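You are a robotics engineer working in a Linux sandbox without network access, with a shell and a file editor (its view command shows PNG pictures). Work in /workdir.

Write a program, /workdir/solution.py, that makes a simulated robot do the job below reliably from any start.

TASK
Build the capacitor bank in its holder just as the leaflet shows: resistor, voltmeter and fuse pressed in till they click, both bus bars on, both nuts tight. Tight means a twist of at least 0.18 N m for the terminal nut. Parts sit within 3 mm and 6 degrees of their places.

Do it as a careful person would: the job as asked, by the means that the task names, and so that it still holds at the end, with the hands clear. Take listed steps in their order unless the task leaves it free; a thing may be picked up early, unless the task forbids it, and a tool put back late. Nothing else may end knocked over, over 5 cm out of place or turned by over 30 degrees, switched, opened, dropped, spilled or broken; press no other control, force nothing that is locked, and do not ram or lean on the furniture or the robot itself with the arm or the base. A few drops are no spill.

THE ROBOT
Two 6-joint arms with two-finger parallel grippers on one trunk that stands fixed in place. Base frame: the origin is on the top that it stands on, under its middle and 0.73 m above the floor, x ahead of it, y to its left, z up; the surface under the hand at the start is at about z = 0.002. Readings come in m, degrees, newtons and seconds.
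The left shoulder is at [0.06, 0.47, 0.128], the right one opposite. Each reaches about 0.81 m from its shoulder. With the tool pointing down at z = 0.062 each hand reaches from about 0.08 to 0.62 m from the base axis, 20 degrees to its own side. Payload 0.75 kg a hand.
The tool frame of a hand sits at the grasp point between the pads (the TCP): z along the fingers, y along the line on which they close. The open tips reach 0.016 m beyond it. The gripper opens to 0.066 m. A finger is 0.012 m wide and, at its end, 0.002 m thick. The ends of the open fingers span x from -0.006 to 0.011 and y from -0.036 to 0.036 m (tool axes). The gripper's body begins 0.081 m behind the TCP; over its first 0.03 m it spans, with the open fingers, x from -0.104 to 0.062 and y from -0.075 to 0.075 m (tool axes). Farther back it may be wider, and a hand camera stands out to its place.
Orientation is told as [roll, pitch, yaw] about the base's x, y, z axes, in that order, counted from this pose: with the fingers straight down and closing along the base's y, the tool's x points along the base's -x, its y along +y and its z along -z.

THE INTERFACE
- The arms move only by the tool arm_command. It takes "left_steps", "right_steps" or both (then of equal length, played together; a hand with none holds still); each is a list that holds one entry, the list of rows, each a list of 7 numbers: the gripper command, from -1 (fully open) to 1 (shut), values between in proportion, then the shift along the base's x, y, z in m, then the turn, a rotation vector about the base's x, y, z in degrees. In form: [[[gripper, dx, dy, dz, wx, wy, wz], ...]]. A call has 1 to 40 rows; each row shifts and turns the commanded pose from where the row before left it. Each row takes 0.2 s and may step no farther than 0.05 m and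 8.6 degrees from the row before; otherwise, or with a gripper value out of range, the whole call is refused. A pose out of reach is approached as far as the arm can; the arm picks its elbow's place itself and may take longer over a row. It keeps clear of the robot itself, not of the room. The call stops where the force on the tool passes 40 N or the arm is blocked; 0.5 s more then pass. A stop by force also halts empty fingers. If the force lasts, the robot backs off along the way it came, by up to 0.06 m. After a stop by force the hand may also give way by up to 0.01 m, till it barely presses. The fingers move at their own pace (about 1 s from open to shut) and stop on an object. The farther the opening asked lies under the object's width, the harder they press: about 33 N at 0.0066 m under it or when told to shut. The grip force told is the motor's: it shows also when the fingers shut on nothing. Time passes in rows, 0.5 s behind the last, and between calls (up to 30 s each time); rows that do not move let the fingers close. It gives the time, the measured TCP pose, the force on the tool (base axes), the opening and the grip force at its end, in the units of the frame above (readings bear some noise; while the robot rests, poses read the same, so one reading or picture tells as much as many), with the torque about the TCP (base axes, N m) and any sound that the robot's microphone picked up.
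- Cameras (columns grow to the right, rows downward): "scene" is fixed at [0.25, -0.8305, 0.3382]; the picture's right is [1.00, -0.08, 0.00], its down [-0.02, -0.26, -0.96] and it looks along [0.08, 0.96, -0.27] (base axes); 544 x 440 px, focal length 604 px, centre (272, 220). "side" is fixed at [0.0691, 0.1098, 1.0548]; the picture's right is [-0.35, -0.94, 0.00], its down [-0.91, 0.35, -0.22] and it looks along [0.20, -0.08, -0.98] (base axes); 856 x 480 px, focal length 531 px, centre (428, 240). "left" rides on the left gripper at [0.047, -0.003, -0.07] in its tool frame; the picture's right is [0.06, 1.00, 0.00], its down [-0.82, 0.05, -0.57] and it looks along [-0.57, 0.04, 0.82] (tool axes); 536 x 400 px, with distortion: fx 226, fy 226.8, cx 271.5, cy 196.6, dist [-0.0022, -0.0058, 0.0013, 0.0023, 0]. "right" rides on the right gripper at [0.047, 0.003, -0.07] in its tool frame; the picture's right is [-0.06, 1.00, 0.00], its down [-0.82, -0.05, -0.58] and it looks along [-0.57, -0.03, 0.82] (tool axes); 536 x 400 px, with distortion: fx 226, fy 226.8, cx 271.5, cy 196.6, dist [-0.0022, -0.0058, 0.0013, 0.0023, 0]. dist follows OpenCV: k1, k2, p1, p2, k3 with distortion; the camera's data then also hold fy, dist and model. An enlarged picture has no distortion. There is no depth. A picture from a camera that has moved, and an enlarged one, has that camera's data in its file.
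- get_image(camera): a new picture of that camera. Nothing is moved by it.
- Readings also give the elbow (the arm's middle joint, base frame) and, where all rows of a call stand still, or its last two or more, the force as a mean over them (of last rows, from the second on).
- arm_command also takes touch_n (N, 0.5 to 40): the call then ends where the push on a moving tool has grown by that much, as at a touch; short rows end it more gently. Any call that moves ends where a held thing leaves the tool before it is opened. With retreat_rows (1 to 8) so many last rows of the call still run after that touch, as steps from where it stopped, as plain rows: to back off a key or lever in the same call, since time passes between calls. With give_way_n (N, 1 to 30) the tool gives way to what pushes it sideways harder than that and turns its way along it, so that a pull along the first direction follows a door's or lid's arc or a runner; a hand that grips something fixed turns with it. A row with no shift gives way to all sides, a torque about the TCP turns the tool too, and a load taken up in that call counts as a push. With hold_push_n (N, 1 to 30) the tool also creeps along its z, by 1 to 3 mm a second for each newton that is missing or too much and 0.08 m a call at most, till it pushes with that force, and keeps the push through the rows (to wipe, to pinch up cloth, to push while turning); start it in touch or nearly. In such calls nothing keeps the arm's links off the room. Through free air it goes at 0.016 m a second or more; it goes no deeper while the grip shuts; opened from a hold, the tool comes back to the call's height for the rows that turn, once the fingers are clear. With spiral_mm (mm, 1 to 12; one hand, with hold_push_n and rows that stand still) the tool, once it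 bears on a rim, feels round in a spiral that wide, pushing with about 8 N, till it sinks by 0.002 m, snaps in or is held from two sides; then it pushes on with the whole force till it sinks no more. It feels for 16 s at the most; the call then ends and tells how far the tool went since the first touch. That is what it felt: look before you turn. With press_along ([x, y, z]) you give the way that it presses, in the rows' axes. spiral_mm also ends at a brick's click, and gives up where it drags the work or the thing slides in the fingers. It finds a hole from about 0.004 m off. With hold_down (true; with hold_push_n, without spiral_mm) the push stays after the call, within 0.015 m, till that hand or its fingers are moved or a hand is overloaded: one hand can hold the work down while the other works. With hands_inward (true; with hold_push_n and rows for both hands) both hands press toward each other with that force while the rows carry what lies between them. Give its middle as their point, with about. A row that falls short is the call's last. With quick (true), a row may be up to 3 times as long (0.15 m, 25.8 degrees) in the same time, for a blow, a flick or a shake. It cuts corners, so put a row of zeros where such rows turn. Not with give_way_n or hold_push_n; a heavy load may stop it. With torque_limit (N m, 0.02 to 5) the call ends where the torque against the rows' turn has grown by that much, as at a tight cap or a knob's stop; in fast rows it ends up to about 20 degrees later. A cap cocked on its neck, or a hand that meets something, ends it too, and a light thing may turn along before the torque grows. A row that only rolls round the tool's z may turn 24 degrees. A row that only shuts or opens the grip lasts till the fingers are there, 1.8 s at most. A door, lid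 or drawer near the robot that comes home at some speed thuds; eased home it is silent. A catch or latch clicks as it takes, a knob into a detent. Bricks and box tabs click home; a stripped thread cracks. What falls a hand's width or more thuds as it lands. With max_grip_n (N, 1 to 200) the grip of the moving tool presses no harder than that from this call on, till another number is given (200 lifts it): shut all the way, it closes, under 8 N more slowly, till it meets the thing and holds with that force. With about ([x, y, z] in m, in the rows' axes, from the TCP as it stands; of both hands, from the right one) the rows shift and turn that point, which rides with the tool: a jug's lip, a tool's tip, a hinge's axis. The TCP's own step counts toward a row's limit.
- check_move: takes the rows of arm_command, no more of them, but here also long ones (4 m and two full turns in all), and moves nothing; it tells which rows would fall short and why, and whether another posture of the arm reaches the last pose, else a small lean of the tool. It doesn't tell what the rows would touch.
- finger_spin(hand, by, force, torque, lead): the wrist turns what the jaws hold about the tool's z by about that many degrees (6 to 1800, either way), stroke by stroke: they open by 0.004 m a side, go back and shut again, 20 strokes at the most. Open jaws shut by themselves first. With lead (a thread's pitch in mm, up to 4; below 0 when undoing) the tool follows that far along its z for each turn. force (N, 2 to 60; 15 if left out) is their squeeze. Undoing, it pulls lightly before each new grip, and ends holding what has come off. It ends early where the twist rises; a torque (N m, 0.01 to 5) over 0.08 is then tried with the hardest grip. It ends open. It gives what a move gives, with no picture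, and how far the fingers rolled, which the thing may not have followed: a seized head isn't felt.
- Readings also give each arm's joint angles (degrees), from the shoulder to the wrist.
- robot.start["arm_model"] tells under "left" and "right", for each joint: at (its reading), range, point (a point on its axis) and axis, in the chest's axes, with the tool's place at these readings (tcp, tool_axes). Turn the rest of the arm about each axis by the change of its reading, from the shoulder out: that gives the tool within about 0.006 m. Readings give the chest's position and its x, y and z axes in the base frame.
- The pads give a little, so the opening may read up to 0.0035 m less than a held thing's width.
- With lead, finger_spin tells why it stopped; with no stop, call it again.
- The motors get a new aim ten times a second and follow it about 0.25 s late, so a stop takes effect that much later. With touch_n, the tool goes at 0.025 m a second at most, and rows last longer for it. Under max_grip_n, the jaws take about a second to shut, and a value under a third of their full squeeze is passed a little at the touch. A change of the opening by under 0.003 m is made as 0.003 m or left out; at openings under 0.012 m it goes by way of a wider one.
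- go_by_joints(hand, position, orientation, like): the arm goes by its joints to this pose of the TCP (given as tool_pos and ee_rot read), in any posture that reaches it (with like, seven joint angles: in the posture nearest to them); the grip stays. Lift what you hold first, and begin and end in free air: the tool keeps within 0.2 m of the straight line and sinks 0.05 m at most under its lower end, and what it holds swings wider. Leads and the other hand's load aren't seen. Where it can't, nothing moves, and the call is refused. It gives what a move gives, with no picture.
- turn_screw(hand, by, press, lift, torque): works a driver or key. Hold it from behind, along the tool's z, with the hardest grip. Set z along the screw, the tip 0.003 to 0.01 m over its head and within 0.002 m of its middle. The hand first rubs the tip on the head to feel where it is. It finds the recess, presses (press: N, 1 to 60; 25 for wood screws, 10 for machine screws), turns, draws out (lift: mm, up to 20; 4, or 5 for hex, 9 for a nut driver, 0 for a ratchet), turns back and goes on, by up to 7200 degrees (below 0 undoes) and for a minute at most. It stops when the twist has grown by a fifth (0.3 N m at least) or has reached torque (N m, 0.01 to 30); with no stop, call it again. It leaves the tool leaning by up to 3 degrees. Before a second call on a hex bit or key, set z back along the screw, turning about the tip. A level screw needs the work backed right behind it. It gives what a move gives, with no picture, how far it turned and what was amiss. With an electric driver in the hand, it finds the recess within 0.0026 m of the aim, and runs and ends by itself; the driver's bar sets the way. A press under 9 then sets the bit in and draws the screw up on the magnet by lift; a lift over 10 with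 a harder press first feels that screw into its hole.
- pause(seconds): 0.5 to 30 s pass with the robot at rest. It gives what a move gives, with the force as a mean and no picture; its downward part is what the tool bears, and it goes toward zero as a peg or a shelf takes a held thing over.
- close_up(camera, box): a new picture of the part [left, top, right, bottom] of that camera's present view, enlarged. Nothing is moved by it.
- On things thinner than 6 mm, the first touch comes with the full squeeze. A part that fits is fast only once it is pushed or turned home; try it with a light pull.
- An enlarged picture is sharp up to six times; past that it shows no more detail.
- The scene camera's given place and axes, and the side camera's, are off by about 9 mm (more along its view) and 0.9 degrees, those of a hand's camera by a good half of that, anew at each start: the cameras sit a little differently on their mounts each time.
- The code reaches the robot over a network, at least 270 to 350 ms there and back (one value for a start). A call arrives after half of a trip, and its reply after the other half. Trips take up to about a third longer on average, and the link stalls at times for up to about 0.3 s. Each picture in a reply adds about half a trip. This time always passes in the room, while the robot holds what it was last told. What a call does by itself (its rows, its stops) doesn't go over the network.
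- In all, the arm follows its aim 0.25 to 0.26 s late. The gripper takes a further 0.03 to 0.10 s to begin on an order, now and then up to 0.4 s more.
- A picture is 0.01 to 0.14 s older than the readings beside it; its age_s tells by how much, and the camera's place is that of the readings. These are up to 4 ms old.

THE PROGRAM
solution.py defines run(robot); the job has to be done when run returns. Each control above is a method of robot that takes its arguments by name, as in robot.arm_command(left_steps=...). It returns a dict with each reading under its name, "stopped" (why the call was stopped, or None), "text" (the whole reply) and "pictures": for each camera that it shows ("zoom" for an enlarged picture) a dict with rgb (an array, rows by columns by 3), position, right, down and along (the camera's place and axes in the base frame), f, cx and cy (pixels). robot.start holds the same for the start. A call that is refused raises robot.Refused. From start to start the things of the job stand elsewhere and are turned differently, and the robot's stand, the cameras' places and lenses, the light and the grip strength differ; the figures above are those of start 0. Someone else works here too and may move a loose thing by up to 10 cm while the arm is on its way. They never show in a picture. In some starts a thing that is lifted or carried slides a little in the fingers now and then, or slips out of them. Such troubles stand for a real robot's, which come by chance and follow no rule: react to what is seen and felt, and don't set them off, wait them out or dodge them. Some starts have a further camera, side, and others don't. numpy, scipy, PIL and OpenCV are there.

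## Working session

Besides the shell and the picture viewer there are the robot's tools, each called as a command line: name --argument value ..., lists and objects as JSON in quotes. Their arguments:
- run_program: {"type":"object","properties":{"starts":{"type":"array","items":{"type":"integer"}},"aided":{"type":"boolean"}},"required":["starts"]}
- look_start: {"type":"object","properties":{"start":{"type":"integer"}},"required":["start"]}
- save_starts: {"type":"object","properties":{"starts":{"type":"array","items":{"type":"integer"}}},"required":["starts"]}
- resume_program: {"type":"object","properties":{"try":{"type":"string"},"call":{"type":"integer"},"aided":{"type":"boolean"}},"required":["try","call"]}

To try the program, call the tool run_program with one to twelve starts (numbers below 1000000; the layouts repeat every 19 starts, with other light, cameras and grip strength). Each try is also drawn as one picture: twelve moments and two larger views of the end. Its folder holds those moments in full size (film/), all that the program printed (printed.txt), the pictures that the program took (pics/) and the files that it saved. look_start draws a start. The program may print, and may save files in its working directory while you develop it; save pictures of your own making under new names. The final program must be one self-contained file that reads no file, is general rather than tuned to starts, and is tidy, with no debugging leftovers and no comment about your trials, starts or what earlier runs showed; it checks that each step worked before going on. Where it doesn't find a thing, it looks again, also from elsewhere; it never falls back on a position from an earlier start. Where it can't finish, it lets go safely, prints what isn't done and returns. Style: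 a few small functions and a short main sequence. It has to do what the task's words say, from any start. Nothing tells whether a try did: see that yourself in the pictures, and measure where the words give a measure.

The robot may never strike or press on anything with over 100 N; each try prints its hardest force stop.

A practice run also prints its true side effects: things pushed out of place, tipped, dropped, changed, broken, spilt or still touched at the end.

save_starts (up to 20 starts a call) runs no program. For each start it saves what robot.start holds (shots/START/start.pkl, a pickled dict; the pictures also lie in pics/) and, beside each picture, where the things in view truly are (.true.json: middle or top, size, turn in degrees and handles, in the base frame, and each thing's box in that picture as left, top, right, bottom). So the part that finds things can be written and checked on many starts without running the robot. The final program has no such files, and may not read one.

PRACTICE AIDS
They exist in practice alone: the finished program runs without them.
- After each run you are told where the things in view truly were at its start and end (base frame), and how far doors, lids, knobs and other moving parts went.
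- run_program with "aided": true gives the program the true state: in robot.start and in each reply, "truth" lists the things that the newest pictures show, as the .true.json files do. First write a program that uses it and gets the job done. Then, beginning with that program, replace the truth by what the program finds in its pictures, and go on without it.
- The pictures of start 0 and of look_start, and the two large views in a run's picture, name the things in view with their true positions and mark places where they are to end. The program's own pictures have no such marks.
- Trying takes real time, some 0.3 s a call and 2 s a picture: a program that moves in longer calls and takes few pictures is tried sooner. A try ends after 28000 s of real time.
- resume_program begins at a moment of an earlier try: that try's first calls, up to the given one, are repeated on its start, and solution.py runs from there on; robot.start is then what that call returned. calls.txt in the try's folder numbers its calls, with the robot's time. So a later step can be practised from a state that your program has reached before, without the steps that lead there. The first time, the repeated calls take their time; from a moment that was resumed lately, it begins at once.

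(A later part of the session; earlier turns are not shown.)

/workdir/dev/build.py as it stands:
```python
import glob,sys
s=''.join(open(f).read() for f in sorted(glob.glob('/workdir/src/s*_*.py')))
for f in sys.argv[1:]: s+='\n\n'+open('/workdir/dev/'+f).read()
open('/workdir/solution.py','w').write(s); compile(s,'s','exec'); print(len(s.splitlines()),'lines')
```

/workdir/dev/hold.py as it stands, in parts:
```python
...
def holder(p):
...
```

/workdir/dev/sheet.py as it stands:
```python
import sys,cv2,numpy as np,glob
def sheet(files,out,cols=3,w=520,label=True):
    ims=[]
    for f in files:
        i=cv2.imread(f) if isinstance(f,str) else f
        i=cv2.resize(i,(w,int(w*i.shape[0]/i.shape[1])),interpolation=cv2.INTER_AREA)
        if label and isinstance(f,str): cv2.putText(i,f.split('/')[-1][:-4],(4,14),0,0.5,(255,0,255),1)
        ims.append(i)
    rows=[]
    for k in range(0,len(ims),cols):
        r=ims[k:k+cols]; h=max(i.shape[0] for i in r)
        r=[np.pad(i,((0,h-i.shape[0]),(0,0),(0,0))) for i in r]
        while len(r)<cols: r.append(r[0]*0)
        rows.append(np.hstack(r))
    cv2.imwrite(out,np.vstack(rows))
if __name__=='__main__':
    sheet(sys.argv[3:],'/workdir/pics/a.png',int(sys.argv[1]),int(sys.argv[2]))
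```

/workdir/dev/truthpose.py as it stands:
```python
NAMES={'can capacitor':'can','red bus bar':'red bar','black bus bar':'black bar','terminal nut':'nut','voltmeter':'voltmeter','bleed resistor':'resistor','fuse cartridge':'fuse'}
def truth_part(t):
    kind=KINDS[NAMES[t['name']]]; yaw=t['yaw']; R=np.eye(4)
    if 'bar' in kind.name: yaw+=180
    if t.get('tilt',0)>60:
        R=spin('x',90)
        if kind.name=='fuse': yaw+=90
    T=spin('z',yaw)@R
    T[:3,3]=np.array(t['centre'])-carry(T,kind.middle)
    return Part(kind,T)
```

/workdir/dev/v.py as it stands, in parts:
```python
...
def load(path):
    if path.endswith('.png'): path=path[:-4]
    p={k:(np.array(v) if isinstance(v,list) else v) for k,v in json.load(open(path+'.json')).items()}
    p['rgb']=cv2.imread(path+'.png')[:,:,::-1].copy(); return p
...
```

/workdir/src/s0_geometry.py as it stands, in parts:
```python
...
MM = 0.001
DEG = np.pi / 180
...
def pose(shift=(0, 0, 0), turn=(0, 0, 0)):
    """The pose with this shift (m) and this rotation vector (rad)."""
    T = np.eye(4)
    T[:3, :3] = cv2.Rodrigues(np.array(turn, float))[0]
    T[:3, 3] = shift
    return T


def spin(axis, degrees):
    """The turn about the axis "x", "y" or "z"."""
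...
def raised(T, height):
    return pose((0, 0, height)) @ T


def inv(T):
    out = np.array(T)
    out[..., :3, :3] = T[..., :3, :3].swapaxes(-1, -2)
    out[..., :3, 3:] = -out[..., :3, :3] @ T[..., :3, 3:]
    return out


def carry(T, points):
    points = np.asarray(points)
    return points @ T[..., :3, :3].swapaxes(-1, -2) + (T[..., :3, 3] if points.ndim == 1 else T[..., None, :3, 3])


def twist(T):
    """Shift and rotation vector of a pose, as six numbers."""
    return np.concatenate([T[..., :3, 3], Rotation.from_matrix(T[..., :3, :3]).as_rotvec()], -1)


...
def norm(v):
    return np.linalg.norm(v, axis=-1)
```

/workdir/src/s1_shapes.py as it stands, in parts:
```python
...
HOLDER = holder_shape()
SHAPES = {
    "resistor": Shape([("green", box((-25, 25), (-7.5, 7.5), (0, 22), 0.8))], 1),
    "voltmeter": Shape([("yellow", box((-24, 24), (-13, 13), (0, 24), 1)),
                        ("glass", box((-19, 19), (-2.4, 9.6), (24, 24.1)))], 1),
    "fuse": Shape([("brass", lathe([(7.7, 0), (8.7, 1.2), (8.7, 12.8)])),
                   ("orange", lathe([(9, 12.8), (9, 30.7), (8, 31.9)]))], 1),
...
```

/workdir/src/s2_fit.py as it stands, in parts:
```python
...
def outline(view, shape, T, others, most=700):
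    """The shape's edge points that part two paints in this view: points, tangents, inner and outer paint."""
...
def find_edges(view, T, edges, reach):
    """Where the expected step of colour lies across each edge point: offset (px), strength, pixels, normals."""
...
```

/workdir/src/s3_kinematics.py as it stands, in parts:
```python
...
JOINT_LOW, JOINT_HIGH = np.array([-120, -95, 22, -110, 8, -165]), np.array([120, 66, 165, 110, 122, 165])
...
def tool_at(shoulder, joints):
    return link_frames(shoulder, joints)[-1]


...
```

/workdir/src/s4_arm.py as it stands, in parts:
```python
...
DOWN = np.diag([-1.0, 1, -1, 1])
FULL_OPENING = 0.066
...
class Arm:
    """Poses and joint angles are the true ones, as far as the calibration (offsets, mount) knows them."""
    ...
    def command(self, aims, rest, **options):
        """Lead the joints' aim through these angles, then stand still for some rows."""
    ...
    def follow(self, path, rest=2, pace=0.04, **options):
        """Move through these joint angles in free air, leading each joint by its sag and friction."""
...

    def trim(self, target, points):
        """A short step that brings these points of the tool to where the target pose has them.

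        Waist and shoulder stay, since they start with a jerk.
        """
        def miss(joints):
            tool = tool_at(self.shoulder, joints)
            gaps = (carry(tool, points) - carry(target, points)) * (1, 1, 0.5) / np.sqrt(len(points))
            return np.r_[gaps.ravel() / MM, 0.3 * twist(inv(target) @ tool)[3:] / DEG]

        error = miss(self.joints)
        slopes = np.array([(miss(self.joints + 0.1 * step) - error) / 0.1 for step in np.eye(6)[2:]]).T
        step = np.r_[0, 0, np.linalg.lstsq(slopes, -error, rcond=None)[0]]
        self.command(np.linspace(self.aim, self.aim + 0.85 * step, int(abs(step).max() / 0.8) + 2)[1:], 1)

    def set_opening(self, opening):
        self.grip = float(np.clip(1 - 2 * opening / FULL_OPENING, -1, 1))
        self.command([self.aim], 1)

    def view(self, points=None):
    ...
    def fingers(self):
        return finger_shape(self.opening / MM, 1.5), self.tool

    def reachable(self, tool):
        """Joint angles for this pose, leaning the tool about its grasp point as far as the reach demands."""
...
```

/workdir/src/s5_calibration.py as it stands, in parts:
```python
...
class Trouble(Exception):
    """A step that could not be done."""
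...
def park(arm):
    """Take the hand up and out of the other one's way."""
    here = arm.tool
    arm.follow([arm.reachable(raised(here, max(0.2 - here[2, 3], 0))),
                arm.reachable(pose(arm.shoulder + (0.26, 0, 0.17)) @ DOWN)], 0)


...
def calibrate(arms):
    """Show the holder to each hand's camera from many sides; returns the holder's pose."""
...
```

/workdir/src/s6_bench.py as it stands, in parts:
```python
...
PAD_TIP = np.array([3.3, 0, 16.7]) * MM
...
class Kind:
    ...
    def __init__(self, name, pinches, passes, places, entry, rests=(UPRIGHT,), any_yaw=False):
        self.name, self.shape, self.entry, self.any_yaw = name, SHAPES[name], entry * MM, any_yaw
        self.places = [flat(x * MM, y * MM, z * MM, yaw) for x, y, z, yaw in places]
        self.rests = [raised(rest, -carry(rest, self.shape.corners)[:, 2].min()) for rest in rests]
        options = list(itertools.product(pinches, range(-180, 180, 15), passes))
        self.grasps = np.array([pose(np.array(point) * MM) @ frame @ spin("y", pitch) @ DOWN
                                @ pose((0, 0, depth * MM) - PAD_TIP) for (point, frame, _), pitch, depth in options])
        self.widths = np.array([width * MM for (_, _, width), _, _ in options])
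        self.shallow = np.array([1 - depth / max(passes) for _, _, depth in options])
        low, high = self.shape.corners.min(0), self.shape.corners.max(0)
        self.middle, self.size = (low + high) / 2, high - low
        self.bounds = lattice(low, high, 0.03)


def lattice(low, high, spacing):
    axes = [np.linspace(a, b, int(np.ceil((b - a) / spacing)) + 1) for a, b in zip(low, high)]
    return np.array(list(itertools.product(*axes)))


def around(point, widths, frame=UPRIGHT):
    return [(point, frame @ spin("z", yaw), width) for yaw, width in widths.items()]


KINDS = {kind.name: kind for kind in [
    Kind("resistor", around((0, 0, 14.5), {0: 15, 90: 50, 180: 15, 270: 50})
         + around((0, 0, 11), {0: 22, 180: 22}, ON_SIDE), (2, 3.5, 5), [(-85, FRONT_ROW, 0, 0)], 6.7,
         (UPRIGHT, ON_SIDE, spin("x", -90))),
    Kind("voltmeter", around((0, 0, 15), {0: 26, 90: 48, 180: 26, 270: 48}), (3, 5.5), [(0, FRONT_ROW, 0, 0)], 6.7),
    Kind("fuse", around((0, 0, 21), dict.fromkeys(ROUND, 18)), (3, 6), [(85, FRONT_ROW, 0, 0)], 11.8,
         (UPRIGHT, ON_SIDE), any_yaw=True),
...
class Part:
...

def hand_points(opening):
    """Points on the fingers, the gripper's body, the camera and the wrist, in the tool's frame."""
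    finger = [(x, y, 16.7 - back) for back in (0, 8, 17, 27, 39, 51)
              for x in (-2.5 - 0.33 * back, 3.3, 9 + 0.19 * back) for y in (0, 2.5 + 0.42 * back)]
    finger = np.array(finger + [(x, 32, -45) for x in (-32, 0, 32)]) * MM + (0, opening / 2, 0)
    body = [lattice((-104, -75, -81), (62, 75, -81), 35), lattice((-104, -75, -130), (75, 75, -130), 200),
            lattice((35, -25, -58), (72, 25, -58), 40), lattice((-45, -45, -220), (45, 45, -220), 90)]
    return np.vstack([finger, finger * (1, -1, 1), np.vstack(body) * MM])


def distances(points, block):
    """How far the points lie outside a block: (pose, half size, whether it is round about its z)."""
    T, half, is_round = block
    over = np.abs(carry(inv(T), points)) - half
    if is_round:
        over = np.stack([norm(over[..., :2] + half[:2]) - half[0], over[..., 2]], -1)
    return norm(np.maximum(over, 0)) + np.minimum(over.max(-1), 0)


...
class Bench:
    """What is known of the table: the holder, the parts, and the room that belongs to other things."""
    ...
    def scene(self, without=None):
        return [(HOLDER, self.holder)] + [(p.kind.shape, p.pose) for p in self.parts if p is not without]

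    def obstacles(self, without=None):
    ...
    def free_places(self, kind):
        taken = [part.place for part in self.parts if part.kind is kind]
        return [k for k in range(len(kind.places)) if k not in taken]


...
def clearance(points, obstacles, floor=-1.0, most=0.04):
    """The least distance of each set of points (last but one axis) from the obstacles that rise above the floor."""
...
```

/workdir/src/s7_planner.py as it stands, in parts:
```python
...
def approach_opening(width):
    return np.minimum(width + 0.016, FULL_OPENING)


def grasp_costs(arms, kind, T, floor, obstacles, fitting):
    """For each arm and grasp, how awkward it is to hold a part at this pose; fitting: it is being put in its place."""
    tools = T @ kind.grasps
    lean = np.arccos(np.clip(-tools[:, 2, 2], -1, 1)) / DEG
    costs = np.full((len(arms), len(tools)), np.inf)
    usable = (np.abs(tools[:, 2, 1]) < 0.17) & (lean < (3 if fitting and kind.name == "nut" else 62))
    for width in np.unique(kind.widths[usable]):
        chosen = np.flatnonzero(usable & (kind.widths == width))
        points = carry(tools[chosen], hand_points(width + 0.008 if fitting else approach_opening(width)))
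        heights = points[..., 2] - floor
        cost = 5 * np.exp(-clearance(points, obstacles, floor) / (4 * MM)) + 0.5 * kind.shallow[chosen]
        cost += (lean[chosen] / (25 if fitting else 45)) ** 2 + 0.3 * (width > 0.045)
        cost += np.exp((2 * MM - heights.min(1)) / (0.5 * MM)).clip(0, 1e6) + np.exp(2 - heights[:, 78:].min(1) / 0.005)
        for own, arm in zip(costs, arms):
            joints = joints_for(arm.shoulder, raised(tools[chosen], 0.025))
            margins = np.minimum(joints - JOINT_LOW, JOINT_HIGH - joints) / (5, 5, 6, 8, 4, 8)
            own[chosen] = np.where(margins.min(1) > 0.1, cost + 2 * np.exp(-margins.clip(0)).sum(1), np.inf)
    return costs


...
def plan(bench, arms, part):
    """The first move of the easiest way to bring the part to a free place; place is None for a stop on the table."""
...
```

View /workdir/pics/a.png

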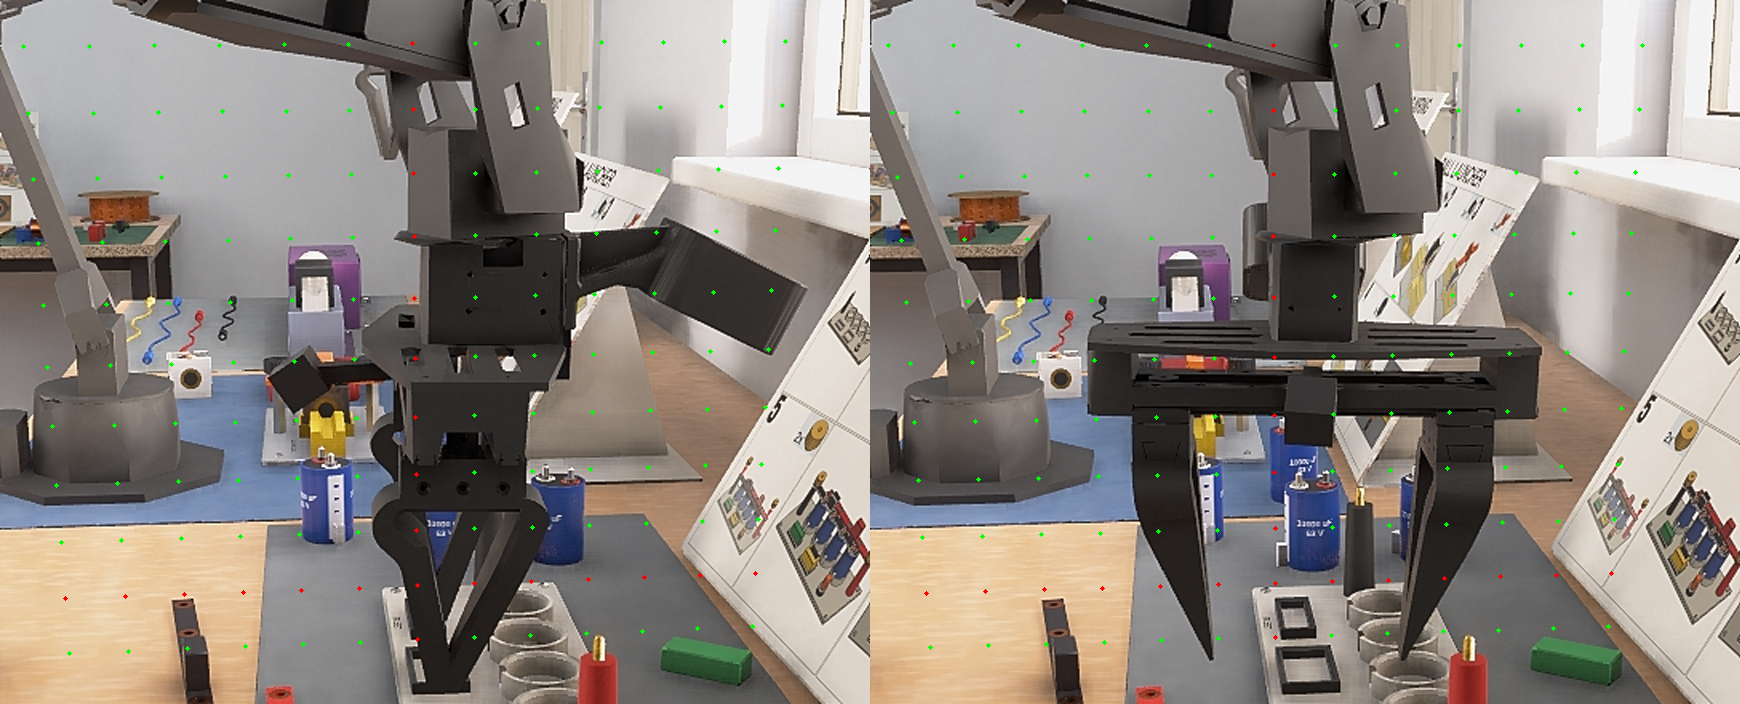

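```bash
cd /workdir && python3 - <<'EOF'
p='src/s6_bench.py'; s=open(p).read()
a=s.index('def hand_points'); b=s.index('def distances')
s=s[:a]+'''def hand_points(opening):
    """Points on the fingers, then on the gripper's rail, camera, bracket and wrist, in the tool's frame."""
    finger = [(x, y, 16.7 - back) for back in (0, 8, 17, 27, 39, 51)
              for x in (-3 - 0.45 * back, 3.3, 9.6 + 0.32 * back) for y in (0, 2.5 + 0.42 * back)]
    finger = np.array(finger) * MM + (0, opening / 2, 0)
    return np.vstack([finger, finger * (1, -1, 1), HAND_BODY])


HAND_BODY = np.vstack([lattice((-24, -75, -68), (24, 75, -68), 30), lattice((42, -10, -64), (55, 10, -64), 20),
                       lattice((63, -10, -76), (63, 10, -76), 20), lattice((-96, -24, -86), (-56, 24, -86), 25),
                       lattice((-106, -24, -106), (-106, 24, -106), 25),
                       lattice((-40, -40, -220), (40, 40, -140), 80)]) * MM


'''+s[b:]
s=s.replace('''        options = list(itertools.product(pinches, range(-180, 180, 15), passes))
        self.grasps = np.array([pose(np.array(point) * MM) @ frame @ spin("y", pitch) @ DOWN
                                @ pose((0, 0, depth * MM) - PAD_TIP) for (point, frame, _), pitch, depth in options])
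        self.widths = np.array([width * MM for (_, _, width), _, _ in options])
        self.shallow = np.array([1 - depth / max(passes) for _, _, depth in options])
''','''        options = [(pose(np.array(point) * MM) @ frame @ spin("y", pitch) @ DOWN @ pose((0, 0, depth * MM) - PAD_TIP),
                    width * MM, 1 - depth / max(passes))
                   for (point, frame, width), pitch, depth in itertools.product(pinches, range(-180, 180, 10), passes)]
        options = [option for option in options if any(from_the_top(rest @ option[0]) for rest in rests)]
        self.grasps, self.widths, self.shallow = map(np.array, zip(*options))
''')
s=s.replace('''def around(point''','''def from_the_top(tools):
    """Whether a hand comes from above and closes along the level."""
    return (tools[..., 2, 2] < -0.48) & (np.abs(tools[..., 2, 1]) < 0.2)


def around(point''')
s=s.replace("(2, 3.5, 5), [(-85","(0.5, 3, 5), [(-85").replace("(3, 6), [(85","(2.5, 6), [(85")
open(p,'w').write(s)
p='src/s7_planner.py'; s=open(p).read()
s=s.replace('''usable = (np.abs(tools[:, 2, 1]) < 0.17) & (lean < (3 if fitting and kind.name == "nut" else 62))''','''usable = from_the_top(tools) & (lean < (3 if fitting and kind.name == "nut" else 90))''')
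s=s.replace('''        cost += np.exp((2 * MM - heights.min(1)) / (0.5 * MM)).clip(0, 1e6) + np.exp(2 - heights[:, 78:].min(1) / 0.005)
''','''        cost += np.exp((1.5 * MM - heights.min(1).clip(-0.01)) / (0.5 * MM))
        cost += np.exp((0.012 - heights[:, -len(HAND_BODY):].min(1)) / 0.005)
''')
open(p,'w').write(s)
p='src/s4_arm.py'; s=open(p).read()
a=s.index('    def trim('); b=s.index('    def set_opening')
s=s[:a]+'''    def correction(self, joints, target, points):
        """The change of elbow and wrist that brings these points of the tool to where the target pose has them.

        Waist and shoulder stay, since they start with a jerk.
        """
        def miss(angles):
            tool = tool_at(self.shoulder, angles)
            gaps = (carry(tool, points) - carry(target, points)) * (1, 1, 0.5) / np.sqrt(len(points))
            return np.r_[gaps.ravel() / MM, 0.3 * twist(inv(target) @ tool)[3:] / DEG]

        error = miss(joints)
        slopes = np.array([(miss(joints + 0.1 * step) - error) / 0.1 for step in np.eye(6)[2:]]).T
        return np.r_[0, 0, np.linalg.lstsq(slopes, -error, rcond=None)[0]]

    def poised(self, target, points, height):
        """The joint angles this high over the target from which elbow and wrist alone can reach it."""
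        joints = self.reachable(target)
        for _ in range(2):
            joints = joints + self.correction(joints, raised(target, height), points)
        return joints

    def trim(self, target, points):
        step = 0.85 * self.correction(self.joints, target, points)
        self.command(np.linspace(self.aim, self.aim + step, int(abs(step).max() / 0.8) + 2)[1:], 1)

    def miss(self, target, points):
        """How far these points of the tool lie beside (at most) and over (at most) their places."""
        gaps = carry(self.tool, points) - carry(target, points)
        return norm(gaps[:, :2]).max(), gaps[:, 2].mean()

'''+s[b:]
open(p,'w').write(s)
EOF
cat > src/s8_handling.py <<'EOF'


# ---------------------------------------------------------------- picking up, carrying and setting down

TRAVEL_HEIGHT = 0.105
IN_HAND, ON_TABLE = [3 * MM] * 3 + [4 * DEG] * 3, [4 * MM] * 3 + [4 * DEG] * 3
TIPS = PAD_TIP + lattice((-0.004, -0.01, 0), (0.004, 0.01, 0), 0.02)


def aloft(arm, tool, points):
    """Joint angles over this pose at which all these points of the tool are at the height for travel."""
    for _ in range(2):
        tool = raised(tool, max(TRAVEL_HEIGHT - carry(tool, points)[:, 2].min(), 0))
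        joints = arm.reachable(tool)
        tool = tool_at(arm.shoulder, joints)
    return joints


def travel(arm, end, points, obstacles):
    """Go up, then over to these joint angles on the first way that keeps these points of the tool clear."""
    def room(way):
        joints = np.vstack([np.linspace(a, b, 12) for a, b in zip(way, way[1:])])
        return clearance(carry(tool_at(arm.shoulder, joints), points), obstacles, most=0.015).min()

    start = aloft(arm, arm.tool, points)
    higher = [arm.reachable(raised(tool_at(arm.shoulder, joints), 0.04)) for joints in (start, end)]
    ways = [[start, end], [start, *higher, end]]
    for x, y in ((0.28, 0.15), (0.24, 0.25), (0.3, 0.05)):
        turning = arm.reachable(pose((x, y * np.sign(arm.shoulder[1]), 0.18)) @ DOWN)
        ways.append([start, np.r_[turning[:5], start[5] + turning[0] - start[0]].clip(JOINT_LOW, JOINT_HIGH),
                     np.r_[turning[:5], end[5] + turning[0] - end[0]].clip(JOINT_LOW, JOINT_HIGH), end])
    if not arm.follow(max(ways, key=room), pace=0.03):
        raise Trouble("the hand met something on its way")


def look_at(arm, bench, part, reach=0.006):
    """Fit a part anew from where the hand is; returns whether it is there."""
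    shape = part.kind.shape
    view = arm.view(carry(part.pose, part.kind.bounds * 1.2))
    T, share, _ = fit([view], shape, part.pose, ON_TABLE, reach, bench.scene(part) + [arm.fingers()])
    if share > 0.45:
        part.pose = T
    return share > 0.45


def pick(bench, move):
    """Take the part and lift it; returns its pose in the tool's frame."""
    arm, part = move.arm, move.part
    hand = hand_points(arm.open_to(approach_opening(move.width)))
    travel(arm, aloft(arm, part.pose @ move.grasp @ pose((0, 0, -0.07)), hand), hand, bench.obstacles(part))
    if not look_at(arm, bench, part, 0.01):
        raise Trouble("the part is not where it was")
    arm.follow([arm.reachable(part.pose @ move.grasp @ pose((0, 0, -0.045)))])
    if not look_at(arm, bench, part):
        raise Trouble("the part is not where it was")
    target = part.pose @ move.grasp
    arm.follow([arm.reachable(raised(target, 0.02)), arm.poised(target, TIPS, 0.006)], pace=0.012)
    for height in (0.0015, 0):
        arm.trim(raised(target, height), TIPS)
    arm.set_opening(0)
    if abs(arm.opening + 0.0015 - move.width) > 0.004:
        raise Trouble("the fingers missed the part")
    held = inv(arm.tool) @ part.pose
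    arm.follow([arm.reachable(raised(arm.tool, 0.025))], pace=0.01)
    return in_hand(arm, part.kind, held)


def in_hand(arm, kind, held):
    """Where the held part lies in the tool's frame."""
    view = arm.view(carry(arm.tool @ held, kind.bounds * 1.1))
    T, share, _ = fit([view], kind.shape, arm.tool @ held, IN_HAND, 0.005, [arm.fingers()])
    if share < 0.4:
        raise Trouble("the part is not in the hand")
    return inv(arm.tool) @ T


def carry_over(bench, move, held):
    arm = move.arm
    points = np.vstack([hand_points(arm.opening), carry(held, move.part.kind.bounds)])
    travel(arm, aloft(arm, move.goal @ inv(held), points), points, bench.obstacles(move.part))
    return in_hand(arm, move.part.kind, held)


def let_go(bench, move, held):
    """Open, draw back and see where the part stands."""
    arm, part = move.arm, move.part
    part.pose = arm.tool @ held
    arm.set_opening(min(move.width + 0.01, FULL_OPENING))
    arm.follow([arm.reachable(arm.tool @ pose((0, 0, -0.045)))], pace=0.012)
    if not look_at(arm, bench, part):
        raise Trouble("the part did not stay where it was put")


def set_down(bench, move, held):
    arm, kind = move.arm, move.part.kind
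    target, points = move.goal @ inv(held), carry(held, kind.bounds)
    points = points[carry(target, points)[:, 2] < move.goal[2, 3] + 0.004] if False else points
    arm.follow([arm.reachable(raised(target, 0.025)), arm.poised(target, points, 0.009)], pace=0.012)
    for height in (0.005, 0.002, 0, -0.002, -0.004):
        arm.trim(raised(target, height), points)
        if arm.miss(target, points)[1] > height + 0.002:
            break
    let_go(bench, move, held)
EOF
python3 - <<'EOF'
p='/workdir/src/s4_arm.py'; s=open(p).read()
s=s.replace('''    def set_opening(self, opening):
        self.grip = float(np.clip(1 - 2 * opening / FULL_OPENING, -1, 1))
        self.command([self.aim], 1)
''','''    def open_to(self, opening):
        """Choose the opening for the next moves."""
        self.grip = float(np.clip(1 - 2 * opening / FULL_OPENING, -1, 1))
        return opening

    def set_opening(self, opening):
        self.open_to(opening)
        self.command([self.aim], 1)
''')
open(p,'w').write(s)
p='/workdir/src/s8_handling.py'; s=open(p).read()
s=s.replace('''    points = points[carry(target, points)[:, 2] < move.goal[2, 3] + 0.004] if False else points
''','')
open(p,'w').write(s)
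EOF
cat > dev/harness.py <<'EOF'
import pickle,time,glob,os,re,sys,traceback
np.set_printoptions(precision=1,suppress=True,linewidth=200)
LOG=open('log.txt','w',buffering=1)
def log(*a): print(f'[{SPY.n:3d} {SPY.t:6.1f}]',*a,file=LOG)
def six(T): t=twist(T); return np.r_[t[:3]*1000,t[3:]/DEG]
class Spy:
    def __init__(s): s.n=0; s.t=0; s.truth=[]; s.pic=0
    def bind(s,robot): s.robot=robot; s.start=robot.start; s.Refused=robot.Refused; s.t=robot.start['t']; s.truth=robot.start.get('truth',[]); return s
    def __getattr__(s,name):
        def call(**k):
            r=getattr(s.robot,name)(**k); s.n+=1; s.t=r.get('t',s.t); s.last=r
            if r.get('truth'): s.truth=r['truth']
            extra=[l for l in r['text'].splitlines() if not re.match(r'\s*(t|left_|right_|chest|truth)',l)]
            if name not in('close_up','get_image') and (r.get('stopped') or name!='arm_command' or len(extra)>1 or re.search('click|thud|sound|crack|heard',r['text'])): log('   *',name,r.get('stopped'),' / '.join(extra)[:600])
            return r
        return call
SPY=Spy()
def draw_fit(view,shape,T,others):
    img=view.rgb.copy(); e=outline(view,shape,T,list(others))
    if len(e[0]):
        off,st,px,n=find_edges(view,T,e,3)
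        for p,s,o in zip(px,st,off): cv2.circle(img,tuple(p.round().astype(int).tolist()),1,(0,255,0) if s>0.5 and abs(o)<1.5 else (255,0,255),-1)
    return img
_fit=fit
QUIET=[True]
def fit(views,shape,T,spread,reach,others=(),prior=None):
    out=_fit(views,shape,T,spread,reach,others,prior)
    if not QUIET[0]:
        name=next((k for k,v in SHAPES.items() if v is shape),'holder'); who=sys._getframe(1).f_code.co_name
        SPY.pic+=1; os.makedirs('fits',exist_ok=True); f=f'fits/{SPY.n:03d}_{name[:5].strip()}'
        cv2.imwrite(f+'.jpg',draw_fit(views[0],shape,out[0],others)[:,:,::-1])
        v=views[0]; pickle.dump(dict(f=v.f,c=v.centre,cam=v.camera,name=name,T=T,out=out[0],spread=spread,reach=reach,who=who,png=cv2.imencode('.png',v.rgb)[1],others=[(next((k for k,q in SHAPES.items() if q is sh),'holder' if sh is HOLDER else round(2000*sh.solids[0][1][:,1].__abs__().min()+1.5,1)),P) for sh,P in others]),open(f+'.pkl','wb'))
        log(f'  fit {who} {name} share {out[1]:.2f} moved',six(inv(T)@out[0]),'at',out[0][:3,3]*1000)
    return out
_trim=Arm.trim
def trim(self,target,points):
    _trim(self,target,points); g=(carry(self.tool,points)-carry(target,points))*1000
    lag=(carry(tool_at(self.shoulder,self.aim),points)-carry(tool_at(self.shoulder,self.read),points)).mean(0)*1000
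    log('    trim miss',g.mean(0),f'max {norm(g[:,:2]).max():.1f} rot',six(self.tool@inv(target))[3:],'z',round(carry(self.tool,points)[:,2].min()*1000,1),'lag',lag,'F',np.array(self.reply[self.name+'_contact_force']))
Arm.trim=trim
_so=Arm.set_opening
def set_opening(self,o):
    T=self.tool; _so(self,o); log(f'    opening {o*1000:.0f} -> {self.opening*1000:.1f} force',self.reply[self.name+'_finger_force'],'tool moved',six(inv(T)@self.tool))
Arm.set_opening=set_opening
def checkpoint(label,arms,bench,**more):
    st=dict(arms=[{k:v for k,v in a.__dict__.items() if k not in('robot','reply')} for a in arms],holder=bench.holder,parts=[(p.kind.name,{k:v for k,v in p.__dict__.items() if k!='kind'}) for p in bench.parts],n=SPY.n,more=more)
    os.makedirs('ckpt',exist_ok=True); pickle.dump(st,open(f'ckpt/{SPY.n}.pkl','wb')); log('CHECKPOINT',label,'call',SPY.n)
def restore(robot):
    if robot.start['t']<5: return None
    path=open('/workdir/dev/resume.txt').read().split()[0]; st=pickle.load(open(path,'rb')); arms=[]
    for d in st['arms']:
        a=Arm.__new__(Arm); a.__dict__.update(d); a.robot=robot; a.reply=robot.start; arms.append(a)
    b=Bench(st['holder'])
    for name,d in st['parts']:
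        p=Part(KINDS[name],None); p.__dict__.update(d); b.parts.append(p)
    SPY.n=st['n']; return arms,b,st['more']
def lean(T): return round(np.degrees(np.arccos(min(1,-T[2,2])))*(1 if T[2,0]<0 else -1))
def describe(m): return f'{m.part.kind.name} cost {m.cost:.1f} {m.arm.name} lean {lean(m.part.pose@m.grasp)}>{lean(m.goal@m.grasp)} width {m.width*1000:.0f} from {m.part.middle*1000} to {m.goal[:3,3]*1000} place {m.place}'
def true_of(part):
    ts=[truth_part(t) for t in SPY.truth if NAMES.get(t['name'])==part.kind.name]
    if ts:
        t=min(ts,key=lambda t:norm(t.middle-part.middle)); return t.middle*1000,[(x['yaw'],x['tilt']) for x in SPY.truth if 'centre' in x and norm(np.array(x['centre'])-t.middle)<1e-4]
EOF
cat > dev/t_a.py <<'EOF'
def survey_truth(arms,bench):
    seen={}
    for t in SPY.start['truth']:
        if t['name'] in NAMES: seen[tuple(t['centre'])]=t
    bench.parts=[truth_part(t) for t in seen.values()]
def insert(bench,move,held):
    arm,kind=move.arm,move.part.kind
    foot=kind.bounds[kind.bounds[:,2]<1e-4]
    for k in range(1):
        target=bench.holder@kind.places[move.place]@inv(bench.holder@kind.places[move.place])@move.goal@inv(held); points=carry(held,foot)
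        arm.follow([arm.poised(target,points,kind.entry+0.015)],pace=0.02)
        view=arm.view(carry(move.goal,lattice((-.07,-.07,0),(.07,.07,0),.2)))
        others=bench.scene(move.part)[1:]+[arm.fingers()]
        H,share,_=fit([view],HOLDER,bench.holder,[2*MM]*3+[.5*DEG]*3,0.003,others+[(kind.shape,arm.tool@held)])
        held=in_hand(arm,kind,held); log('held',six(inv(move.grasp@held)))
    goal=H@inv(bench.holder)@move.goal
    target=goal@inv(held); points=carry(held,foot)
    for h in (10,7,5,3.5,2,0.5,-1.5,-4):
        arm.trim(raised(target,kind.entry+h*MM),points)
    for k in range(6):
        arm.trim(raised(target,-2*MM),points)
    log('over goal',arm.miss(target,points))
    held=in_hand(arm,kind,held)
    let_go(bench,move,held)
    log('RESULT',six(inv(goal)@move.part.pose),true_of(move.part),'goal',carry(goal,kind.middle)*1000)
def run(robot):
    robot=SPY.bind(robot); st=restore(robot)
    if st: arms,bench,more=st
    else:
        arms=[Arm(robot,n) for n in('left','right')]
        for a in arms: park(a)
        bench=Bench(calibrate(arms)); survey_truth(arms,bench)
    QUIET[0]=False; last=None
    for name in ('voltmeter','resistor','fuse','can'):
        kind=KINDS[name]
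        while bench.free_places(kind):
            checkpoint(name,arms,bench)
            m=min((plan(bench,arms,p) for p in bench.parts if p.kind is kind and p.place is None),key=lambda m:m.cost); log('MOVE',describe(m))
            for a in arms:
                if a is not m.arm and abs(a.tool[1,3])<.44: park(a)
            held=pick(bench,m); log('held',six(inv(m.grasp@held)))
            held=carry_over(bench,m,held)
            if m.place is None: set_down(bench,m,held); log('RESULT',six(inv(m.goal)@m.part.pose),true_of(m.part))
            else: insert(bench,m,held); m.part.place=m.place
    checkpoint('end',arms,bench)
    for a in arms: park(a)
EOF
python3 dev/build.py truthpose.py harness.py t_a.py; cd dev; python3 pl.py 0 15
```

```text
1066 lines
0 2.7s res 10.7: L20>20 L-40>50 L0>0 | vol 2.1: R0>0 | fus 8.5: R-30>60 R0>0 | can 1.5: L0>0 | can 1.7: L0>0 | can 2.5: L20>20 | can 3.1: L0>0 R0>0 | bla 1.9: L0>0 | red 1.7: R0>0 | nut 1.6: R0>0 | nut 3.2: R0>0 L0>0
15 2.6s res 7.4: R-40>50 L0>0 | vol 2.5: L10>10 | fus 7.7: R-40>50 R0>0 | can 1.6: R0>0 | can 1.6: L0>0 | can 2.2: L10>10 | can 5.0: L-10>-10(c4) R0>0 | bla 3.7: L-10>-10 R0>0 | red 1.7: R0>0 | nut 1.6: R0>0 | nut 3.3: R0>0 L0>0
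```

run_program --starts '[0,2]' --aided true

```text
start 0: the program crashed; ended at 181 s after 86 calls; force stops 0; side effects: cb bleed is still touched; picture: runs/015_start0/film.png
truly, at the start (base frame, m): can capacitor middle [0.422, 0.191, 0.037], turned -121.0 degrees; can capacitor middle [0.342, 0.359, 0.037], turned 107.0 degrees; can capacitor middle [0.256, 0.254, 0.037], turned 20.0 degrees; can capacitor middle [0.335, 0.184, 0.037], turned -83.0 degrees; red bus bar middle [0.227, -0.156, 0.016], turned -87.0 degrees; black bus bar middle [0.168, 0.006, 0.014], turned -82.0 degrees; terminal nut middle [0.452, -0.238, 0.011], turned 72.0 degrees; terminal nut middle [0.31, -0.291, 0.011], turned 160.0 degrees; voltmeter middle [0.475, -0.177, 0.014], turned 139.0 degrees; bleed resistor middle [0.477, -0.033, 0.01], turned 145.0 degrees; fuse cartridge middle [0.453, -0.293, 0.011], turned -143.0 degrees; leaflet middle [0.624, -0.011, 0.133], turned -88.0 degrees; brass spacer middle [0.265, -0.42, 0.015], turned -90.0 degrees; thrust collar middle [0.335, -0.42, 0.007], turned -90.0 degrees; thumb nut middle [0.405, -0.42, 0.011], turned -90.0 degrees; green stator coil middle [0.265, -0.485, 0.013], turned 110.0 degrees
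truly, at the end (base frame, m): can capacitor middle [0.422, 0.191, 0.037], turned -121.0 degrees; can capacitor middle [0.342, 0.359, 0.037], turned 107.0 degrees; can capacitor middle [0.256, 0.254, 0.037], turned 20.0 degrees; can capacitor middle [0.335, 0.184, 0.037], turned -83.0 degrees; red bus bar middle [0.227, -0.156, 0.016], turned -87.0 degrees; black bus bar middle [0.168, 0.006, 0.014], turned -82.0 degrees; terminal nut middle [0.452, -0.238, 0.011], turned 72.0 degrees; terminal nut middle [0.31, -0.291, 0.011], turned 160.0 degrees; voltmeter middle [0.314, -0.04, 0.022], turned -90.0 degrees; bleed resistor middle [0.482, -0.024, 0.015], turned 146.0 degrees; fuse cartridge middle [0.453, -0.293, 0.011], turned -143.0 degrees; leaflet middle [0.624, -0.011, 0.133], turned -88.0 degrees; green stator coil middle [0.335, -0.485, 0.013], turned -40.0 degrees; green stator coil middle [0.265, -0.485, 0.013], turned 110.0 degrees; brass spacer middle [0.265, -0.42, 0.015], turned -90.0 degrees; thrust collar middle [0.335, -0.42, 0.007], turned -90.0 degrees
Traceback (most recent call last):
  File "solution.py", line 1061, in run
    held=pick(bench,m); log('held',six(inv(m.grasp@held)))
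  File "solution.py", line 905, in pick
    return in_hand(arm, part.kind, held)
  File "solution.py", line 913, in in_hand
    raise Trouble("the part is not in the hand")
<run_path>.Trouble: the part is not in the hand

start 2: the program crashed; ended at 235 s after 115 calls; force stops 0; side effects: none; picture: runs/015_start2/film.png
truly, at the start (base frame, m): can capacitor middle [0.113, 0.009, 0.035], turned 173.0 degrees; can capacitor middle [0.157, 0.135, 0.035], turned -119.0 degrees; can capacitor middle [0.559, 0.282, 0.035], turned 47.0 degrees; can capacitor middle [0.355, 0.266, 0.037], turned -54.0 degrees; red bus bar middle [0.174, -0.162, 0.015], turned 107.0 degrees; black bus bar middle [0.231, 0.166, 0.016], turned 98.0 degrees; terminal nut middle [0.317, -0.163, 0.011], turned -119.0 degrees; terminal nut middle [0.428, -0.141, 0.011], turned 155.0 degrees; voltmeter middle [0.353, -0.259, 0.014], turned 171.0 degrees; bleed resistor middle [0.472, 0.084, 0.01], turned 120.0 degrees; fuse cartridge middle [0.402, -0.194, 0.011], turned 176.0 degrees; leaflet middle [0.625, 0.009, 0.133], turned -91.0 degrees; brass spacer middle [0.265, -0.37, 0.015], turned -90.0 degrees; thrust collar middle [0.335, -0.37, 0.007], turned -90.0 degrees; thumb nut middle [0.405, -0.37, 0.011], turned -90.0 degrees; green stator coil middle [0.265, -0.435, 0.013], turned 110.0 degrees
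truly, at the end (base frame, m): can capacitor middle [0.113, 0.009, 0.035], turned 173.0 degrees; can capacitor middle [0.157, 0.135, 0.035], turned -119.0 degrees; can capacitor middle [0.559, 0.282, 0.035], turned 47.0 degrees; can capacitor middle [0.355, 0.266, 0.037], turned -54.0 degrees; red bus bar middle [0.174, -0.162, 0.015], turned 107.0 degrees; black bus bar middle [0.231, 0.166, 0.016], turned 98.0 degrees; terminal nut middle [0.317, -0.163, 0.011], turned -119.0 degrees; terminal nut middle [0.428, -0.141, 0.011], turned 155.0 degrees; voltmeter middle [0.314, 0.01, 0.022], turned -90.0 degrees; bleed resistor middle [0.171, 0.065, 0.011], turned -120.0 degrees; fuse cartridge middle [0.402, -0.194, 0.011], turned 176.0 degrees; clamp nut middle [0.306, 0.63, 0.074], turned -90.0 degrees; clamp bridge middle [0.26, 0.63, 0.072], turned -90.0 degrees; clamp nut middle [0.214, 0.63, 0.074], turned -90.0 degrees; burnt coil middle [0.26, 0.63, 0.035], turned -90.0 degrees; leaflet middle [0.494, 0.65, 0.133], turned -90.0 degrees
Traceback (most recent call last):
  File "solution.py", line 1063, in run
    if m.place is None: set_down(bench,m,held); log('RESULT',six(inv(m.goal)@m.part.pose),true_of(m.part))
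                        ~~~~~~~~^^^^^^^^^^^^^^
  File "solution.py", line 942, in set_down
    let_go(bench, move, held)
    ~~~~~~^^^^^^^^^^^^^^^^^^^
  File "solution.py", line 931, in let_go
    raise Trouble("the part did not stay where it was put")
<run_path>.Trouble: the part did not stay where it was put
```

```bash
cd /workdir/runs && cut -c1-230 015_start0/log.txt; echo; cut -c1-230 015_start2/log.txt | sed -n '8,30p;48,70p'; cd ..; python3 dev/sheet.py 5 380 runs/015_start0/fits/*.jpg runs/015_start2/fits/1[01]*.jpg
```

```text
[ 42   99.8] CHECKPOINT voltmeter call 42
[ 42   99.8] MOVE voltmeter cost 2.0 right lean 0>0 width 26 from [ 475. -177.   14.] to [314.4 -43.5   7. ] place 0
[ 44  106.2]   fit look_at voltmeter share 0.83 moved [-2.9  6.  -1.   2.3  0.7 -0.4] at [ 473.3 -183.4    1. ]
[ 46  108.6]   fit look_at voltmeter share 0.75 moved [ 0.  -0.  -0.1 -0.5 -0.3  0.1] at [ 473.3 -183.4    0.9]
[ 48  113.0]     trim miss [-1.  -0.1 -0.4] max 1.0 rot [-0.4  0.3 -0.1] z 11.1 lag [3.9 2.4 9.4] F [-7.2 -4.   1.5]
[ 49  114.3]     trim miss [-1.3 -0.5 -0.3] max 1.4 rot [-0.5  0.5 -0.1] z 9.7 lag [5.  2.9 9.9] F [-10.1  -8.1  -0.6]
[ 50  116.0]     opening 0 -> 25.0 force 32.6 tool moved [-0.2 -1.3 -0.   0.3  0.2 -0.4]
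[ 52  117.9]   fit in_hand voltmeter share 0.59 moved [ 0.7 -0.3 -2.1 -0.5  0.2  0.4] at [ 472.6 -183.7   19.5]
[ 52  117.9] held [-0.   0.1  1.8  1.  -0.1 -0.2]
[ 54  127.0]   fit in_hand voltmeter share 0.67 moved [ 0.3 -0.2 -0.6  0.2 -0.1 -0.2] at [314.4 -41.  106.4]
[ 56  129.6]   fit insert holder share 0.83 moved [ 0.3 -0.4 -0.  -0.1  0.3  0.1] at [371.9 -44.6   7. ]
[ 57  129.6]   fit in_hand voltmeter share 0.57 moved [-0.2  0.   0.3 -0.7  0.1 -0.2] at [313.  -43.3  32.3]
[ 57  129.6] held [-0.1  0.3  2.1  1.5 -0.1  0.2]
[ 58  132.9]     trim miss [-0.4  1.2  1. ] max 1.3 rot [-1.2  1.2 -0.1] z 24.1 lag [3.2 1.8 7.5] F [0.4 1.6 4.7]
[ 59  134.4]     trim miss [-0.3  0.1  0.1] max 0.4 rot [-1.2  1.   0.3] z 20.2 lag [3.4 1.9 8. ] F [1.4 3.1 4.2]
[ 60  135.7]     trim miss [-0.6 -0.3  0.6] max 0.8 rot [-1.2  1.   0.3] z 18.7 lag [4.  2.3 7.7] F [1.3 2.6 3. ]
[ 61  137.0]     trim miss [ 1.1 -0.5 -1.6] max 1.3 rot [-1.   0.4 -0.3] z 15.2 lag [2.9 2.8 9.6] F [2.3 3.5 2.3]
[ 62  138.3]     trim miss [ 1.  -0.6 -0.4] max 1.3 rot [-1.   0.4 -0.3] z 14.9 lag [ 2.1  3.3 10. ] F [2.8 3.4 1.4]
[ 63  139.6]     trim miss [-0.5 -0.1  0.5] max 0.5 rot [-0.9  0.7 -0. ] z 14.3 lag [2.8 3.3 9.7] F [2.8 4.1 2.4]
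[ 64  140.9]     trim miss [0.1 0.8 1.4] max 0.8 rot [-0.6  0.6  0.1] z 13.3 lag [2.6 2.6 8.6] F [0.6 1.9 3.2]
[ 65  142.5]     trim miss [ 0.3 -0.4 -0.2] max 0.5 rot [-0.4  0.4 -0.1] z 9.4 lag [2.3 3.1 9.4] F [2.4 4.4 2.8]
[ 66  144.0]     trim miss [ 0.4 -0.3  2.7] max 0.5 rot [-0.3  0.3 -0.1] z 7.6 lag [2.  3.5 7.5] F [ 1.4  3.3 10.7]
[ 67  145.2]     trim miss [ 0.4 -0.3  2.5] max 0.5 rot [ 0.   0.1 -0.1] z 7.3 lag [1.8 3.7 5.4] F [ 1.1  2.3 13.4]
[ 68  146.5]     trim miss [ 0.4 -0.2  2.5] max 0.5 rot [ 0.1  0.2 -0.1] z 7.3 lag [1.4 4.  3.4] F [ 0.1  0.3 15.2]
[ 69  147.8]     trim miss [ 0.4 -0.2  2.4] max 0.5 rot [ 0.4  0.2 -0.1] z 7.1 lag [1.1 4.1 1.4] F [-0.2 -1.3 16.4]
[ 70  149.1]    * arm_command None right joints allow a turn about the tool's z of: [20.0, -320.0] / heard: snap
[ 70  149.1]     trim miss [ 0.4 -0.4  1.4] max 0.6 rot [ 0.8 -0.   0.2] z 6.0 lag [0.7 4.5 0.3] F [-2.3 -3.1 19.1]
[ 71  150.4]     trim miss [ 0.3 -0.2  1.4] max 0.4 rot [ 1.2 -0.   0.1] z 5.9 lag [ 0.5  4.6 -0.9] F [-0.9 -2.3 19.2]
[ 71  150.4] over goal (np.float64(0.0004052474531332916), np.float64(-0.0005523679496261333))
[ 72  150.4]   fit in_hand voltmeter share 0.69 moved [ 0.5  0.  -0.   1.  -1.1  0.2] at [314.2 -44.6   6.5]
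[ 73  152.5]     opening 36 -> 35.8 force 0.1 tool moved [ 0.7  2.8  3.3 -0.3  0.4 -0.1]
[ 75  154.6]   fit look_at voltmeter share 0.74 moved [-1.4 -0.2  1.3 -0.3  2.  -0. ] at [314.1 -43.2   7.8]
[ 75  154.6] RESULT [-0.7  0.1  0.7  0.7  2.1  0.3] (array([314., -40.,  22.]), [(-90.0, 0)]) goal [314.  -43.9  19.1]
[ 75  154.6] CHECKPOINT resistor call 75
[ 75  154.6] MOVE resistor cost 10.6 left lean 20>20 width 22 from [477. -33.  10.] to [230.   87.    7.5] place None
[ 78  168.4]   fit look_at resistor share 0.96 moved [-3.7 -3.6 -5.  -0.3 -0.4  3.8] at [470.9 -48.2   6.4]
[ 80  170.7]   fit look_at resistor share 0.96 moved [-0.9 -0.2  0.3 -0.  -0.1 -0.9] at [471.8 -48.5   6.1]
[ 82  175.4]     trim miss [ 1.   0.2 -2.9] max 1.1 rot [-0.9 -0.5 -0. ] z 0.7 lag [ 2.1 -5.5 31. ] F [ 4.2 -5.6  1.6]
[ 83  176.7]     trim miss [ 1.6  1.2 -2.6] max 2.0 rot [-1.  -0.3  0. ] z -0.6 lag [ 0.6 -6.6 33.3] F [  8.5 -10.1   2.8]
[ 84  178.4]     opening 0 -> 20.8 force 33.0 tool moved [-0.9  6.3  0.4 -0.4  0.1 -0.4]
[ 86  180.3]   fit in_hand resistor share 0.18 moved [-0.6  0.7  0.2  0.6  0.4 -0.3] at [471.7 -46.1  12.6]

[ 52  113.3]   fit in_hand voltmeter share 0.66 moved [-0.4 -0.2 -0.7 -1.3  0.4 -0.2] at [ 351.5 -262.8   20.4]
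[ 52  113.3] held [ 0.9  0.4  0.5  2.  -0.9  0. ]
[ 54  118.8]   fit in_hand voltmeter share 0.69 moved [-0.2  0.1 -0.6 -0.  -0.1 -0.2] at [315.9  11.3 107.3]
[ 56  121.4]   fit insert holder share 0.84 moved [ 0.8 -0.4  0.1 -0.1 -0.1  0.1] at [372.2   8.    7.1]
[ 57  121.4]   fit in_hand voltmeter share 0.61 moved [ 0.3 -0.   0.7  0.3 -0.1 -0.3] at [315.7   9.   26.8]
[ 57  121.4] held [ 0.8  0.3  0.3  1.8 -0.7  0.5]
[ 58  124.0]     trim miss [ 0.4 -0.9 -2.4] max 1.0 rot [-1.2  0.5 -0.1] z 20.8 lag [ 0.3  2.9 12.3] F [ -4.3 -10.3   0.3]
[ 59  125.2]     trim miss [ 0.2 -0.9  0.5] max 1.0 rot [-1.3  0.5 -0.1] z 20.7 lag [ 0.2  3.7 11.9] F [-2.8 -5.1  1.1]
[ 60  126.5]     trim miss [-0.1 -0.5  1. ] max 0.5 rot [-1.2  0.6 -0.1] z 19.2 lag [ 0.3  4.2 11.3] F [-3.1 -8.   1. ]
[ 61  127.8]     trim miss [0.6 1.5 0.2] max 1.6 rot [-0.8  0.5 -0. ] z 17.1 lag [-0.3  2.7 11.4] F [1.7 4.4 3.1]
[ 62  129.1]     trim miss [ 0.1  1.1 -0.4] max 1.1 rot [-0.8  0.5 -0. ] z 15.0 lag [-0.3  1.9 12. ] F [3.3 4.9 3. ]
[ 63  130.3]     trim miss [-0.3 -0.6 -2.4] max 0.7 rot [-1.1  0.6  0. ] z 11.3 lag [ 0.   2.6 14.5] F [5.9 8.6 3.4]
[ 64  131.6]     trim miss [-0.2 -0.4 -0.5] max 0.5 rot [-1.   0.6  0. ] z 11.2 lag [ 0.2  3.  15. ] F [1.7 2.2 1.5]
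[ 65  132.9]     trim miss [-0.2 -0.4  2. ] max 0.5 rot [-1.   0.6  0. ] z 11.2 lag [ 0.4  3.4 13.3] F [-2.2 -6.4  1. ]
[ 66  134.3]     trim miss [0.1 0.4 2.9] max 0.4 rot [-0.6  0.4 -0.1] z 7.8 lag [ 0.3  3.  11.4] F [ 6.2 11.   9.1]
[ 67  135.6]     trim miss [0.1 0.3 2.9] max 0.4 rot [-0.5  0.4 -0.2] z 7.8 lag [0.2 2.8 8.9] F [ 4.8  8.3 11.2]
[ 68  136.9]     trim miss [0.1 0.4 2.8] max 0.5 rot [-0.4  0.4 -0.2] z 7.7 lag [0.1 2.5 6.5] F [ 4.8  8.1 12.8]
[ 69  138.1]     trim miss [0.2 0.4 2.8] max 0.6 rot [-0.1 -0.1 -0.3] z 7.9 lag [-0.   2.2  4.2] F [ 3.   6.1 14.1]
[ 70  139.4]     trim miss [0.2 0.4 2.7] max 0.5 rot [ 0.1 -0.1 -0.2] z 7.9 lag [-0.2  1.8  1.8] F [ 1.7  4.5 17. ]
[ 71  140.7]    * arm_command None right joints allow a turn about the tool's z of: [200.0, -150.0] / heard: snap
[ 71  140.7]     trim miss [0.  0.2 1.7] max 0.2 rot [ 0.4 -0.2 -0. ] z 6.8 lag [-0.2  1.7  0.5] F [ 2.7  4.4 17.2]
[ 71  140.7] over goal (np.float64(0.00017813099052109934), np.float64(-0.00025754506504143255))
[ 72  140.7]   fit in_hand voltmeter share 0.72 moved [-0.2  0.2 -0.8  1.1 -0.7 -0.4] at [314.4   8.4   6.1]
[ 94  186.4]     trim miss [-0.  -0.4  1.6] max 0.6 rot [-1.2 -0.1  0.2] z -2.8 lag [ 0.7 -4.5  7.7] F [ 1.3 -5.5  7.2]
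[ 95  188.7]     opening 32 -> 31.8 force 0.1 tool moved [-0.1  0.4  0.1 -0.2 -0.   0. ]
[ 97  190.8]   fit look_at resistor share 0.96 moved [-0.2 -0.8  0.4 -0.5  0.6  5. ] at [184.5   8.6   4.1]
[ 97  190.8] RESULT [-0.5 -3.4  0.8 -1.6  0.9  4.5] (array([190.,  -1.,   9.]), [(31.0, 89)])
[ 97  190.8] CHECKPOINT resistor call 97
[ 97  190.8] MOVE resistor cost 7.0 right lean -39>50 width 50 from [190.1  -0.8   4.5] to [170.  60.   0.] place None
[100  205.4]   fit look_at resistor share 0.98 moved [-0.8 -0.1  2.3  2.6 -0.4 -1.9] at [185.    6.2   4. ]
[102  207.7]   fit look_at resistor share 0.93 moved [-0.   0.4  0.6  1.9  0.2 -0.9] at [185.2   5.7   4.4]
[104  211.8]     trim miss [-1.2 -1.  -1.1] max 1.7 rot [-2.9  0.9  1.2] z 1.0 lag [ 4.2  5.5 11.6] F [-4.8 -7.6  2.1]
[105  213.3]     trim miss [1.  2.2 1.3] max 2.6 rot [-1.9 -0.   1.3] z 1.8 lag [ 3.1  3.3 10. ] F [-0.4 -2.9  3.2]
[106  215.1]     opening 0 -> 48.9 force 33.1 tool moved [ 0.5  0.3  0.  -0.1  0.1 -0. ]
[108  216.9]   fit in_hand resistor share 0.97 moved [ 2.2 -0.6 -0.4 -3.1  1.1 -0. ] at [185.5   4.9  21.4]
[108  216.9] held [-0.1  1.8 -1.4  1.6  0.1 -0.9]
[110  225.4]   fit in_hand resistor share 0.97 moved [-0.1 -0.3  0.  -1.3 -0.1  0.2] at [170.2  61.  108.3]
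[112  230.5]     trim miss [0.5 3.5 4.2] max 3.9 rot [-0.2 -0.3  1. ] z 9.2 lag [ 1.8 -0.9  3.6] F [-0.5 -1.3  1.7]
[113  231.9]     opening 60 -> 60.0 force 0.0 tool moved [ 1.2  0.5  0.3 -0.   0.3  0.3]
[115  234.0]   fit look_at resistor share 0.10 moved [ 0.8 -0.4  0.  -0.  -0.7  0. ] at [169.8  63.    9.2]
```

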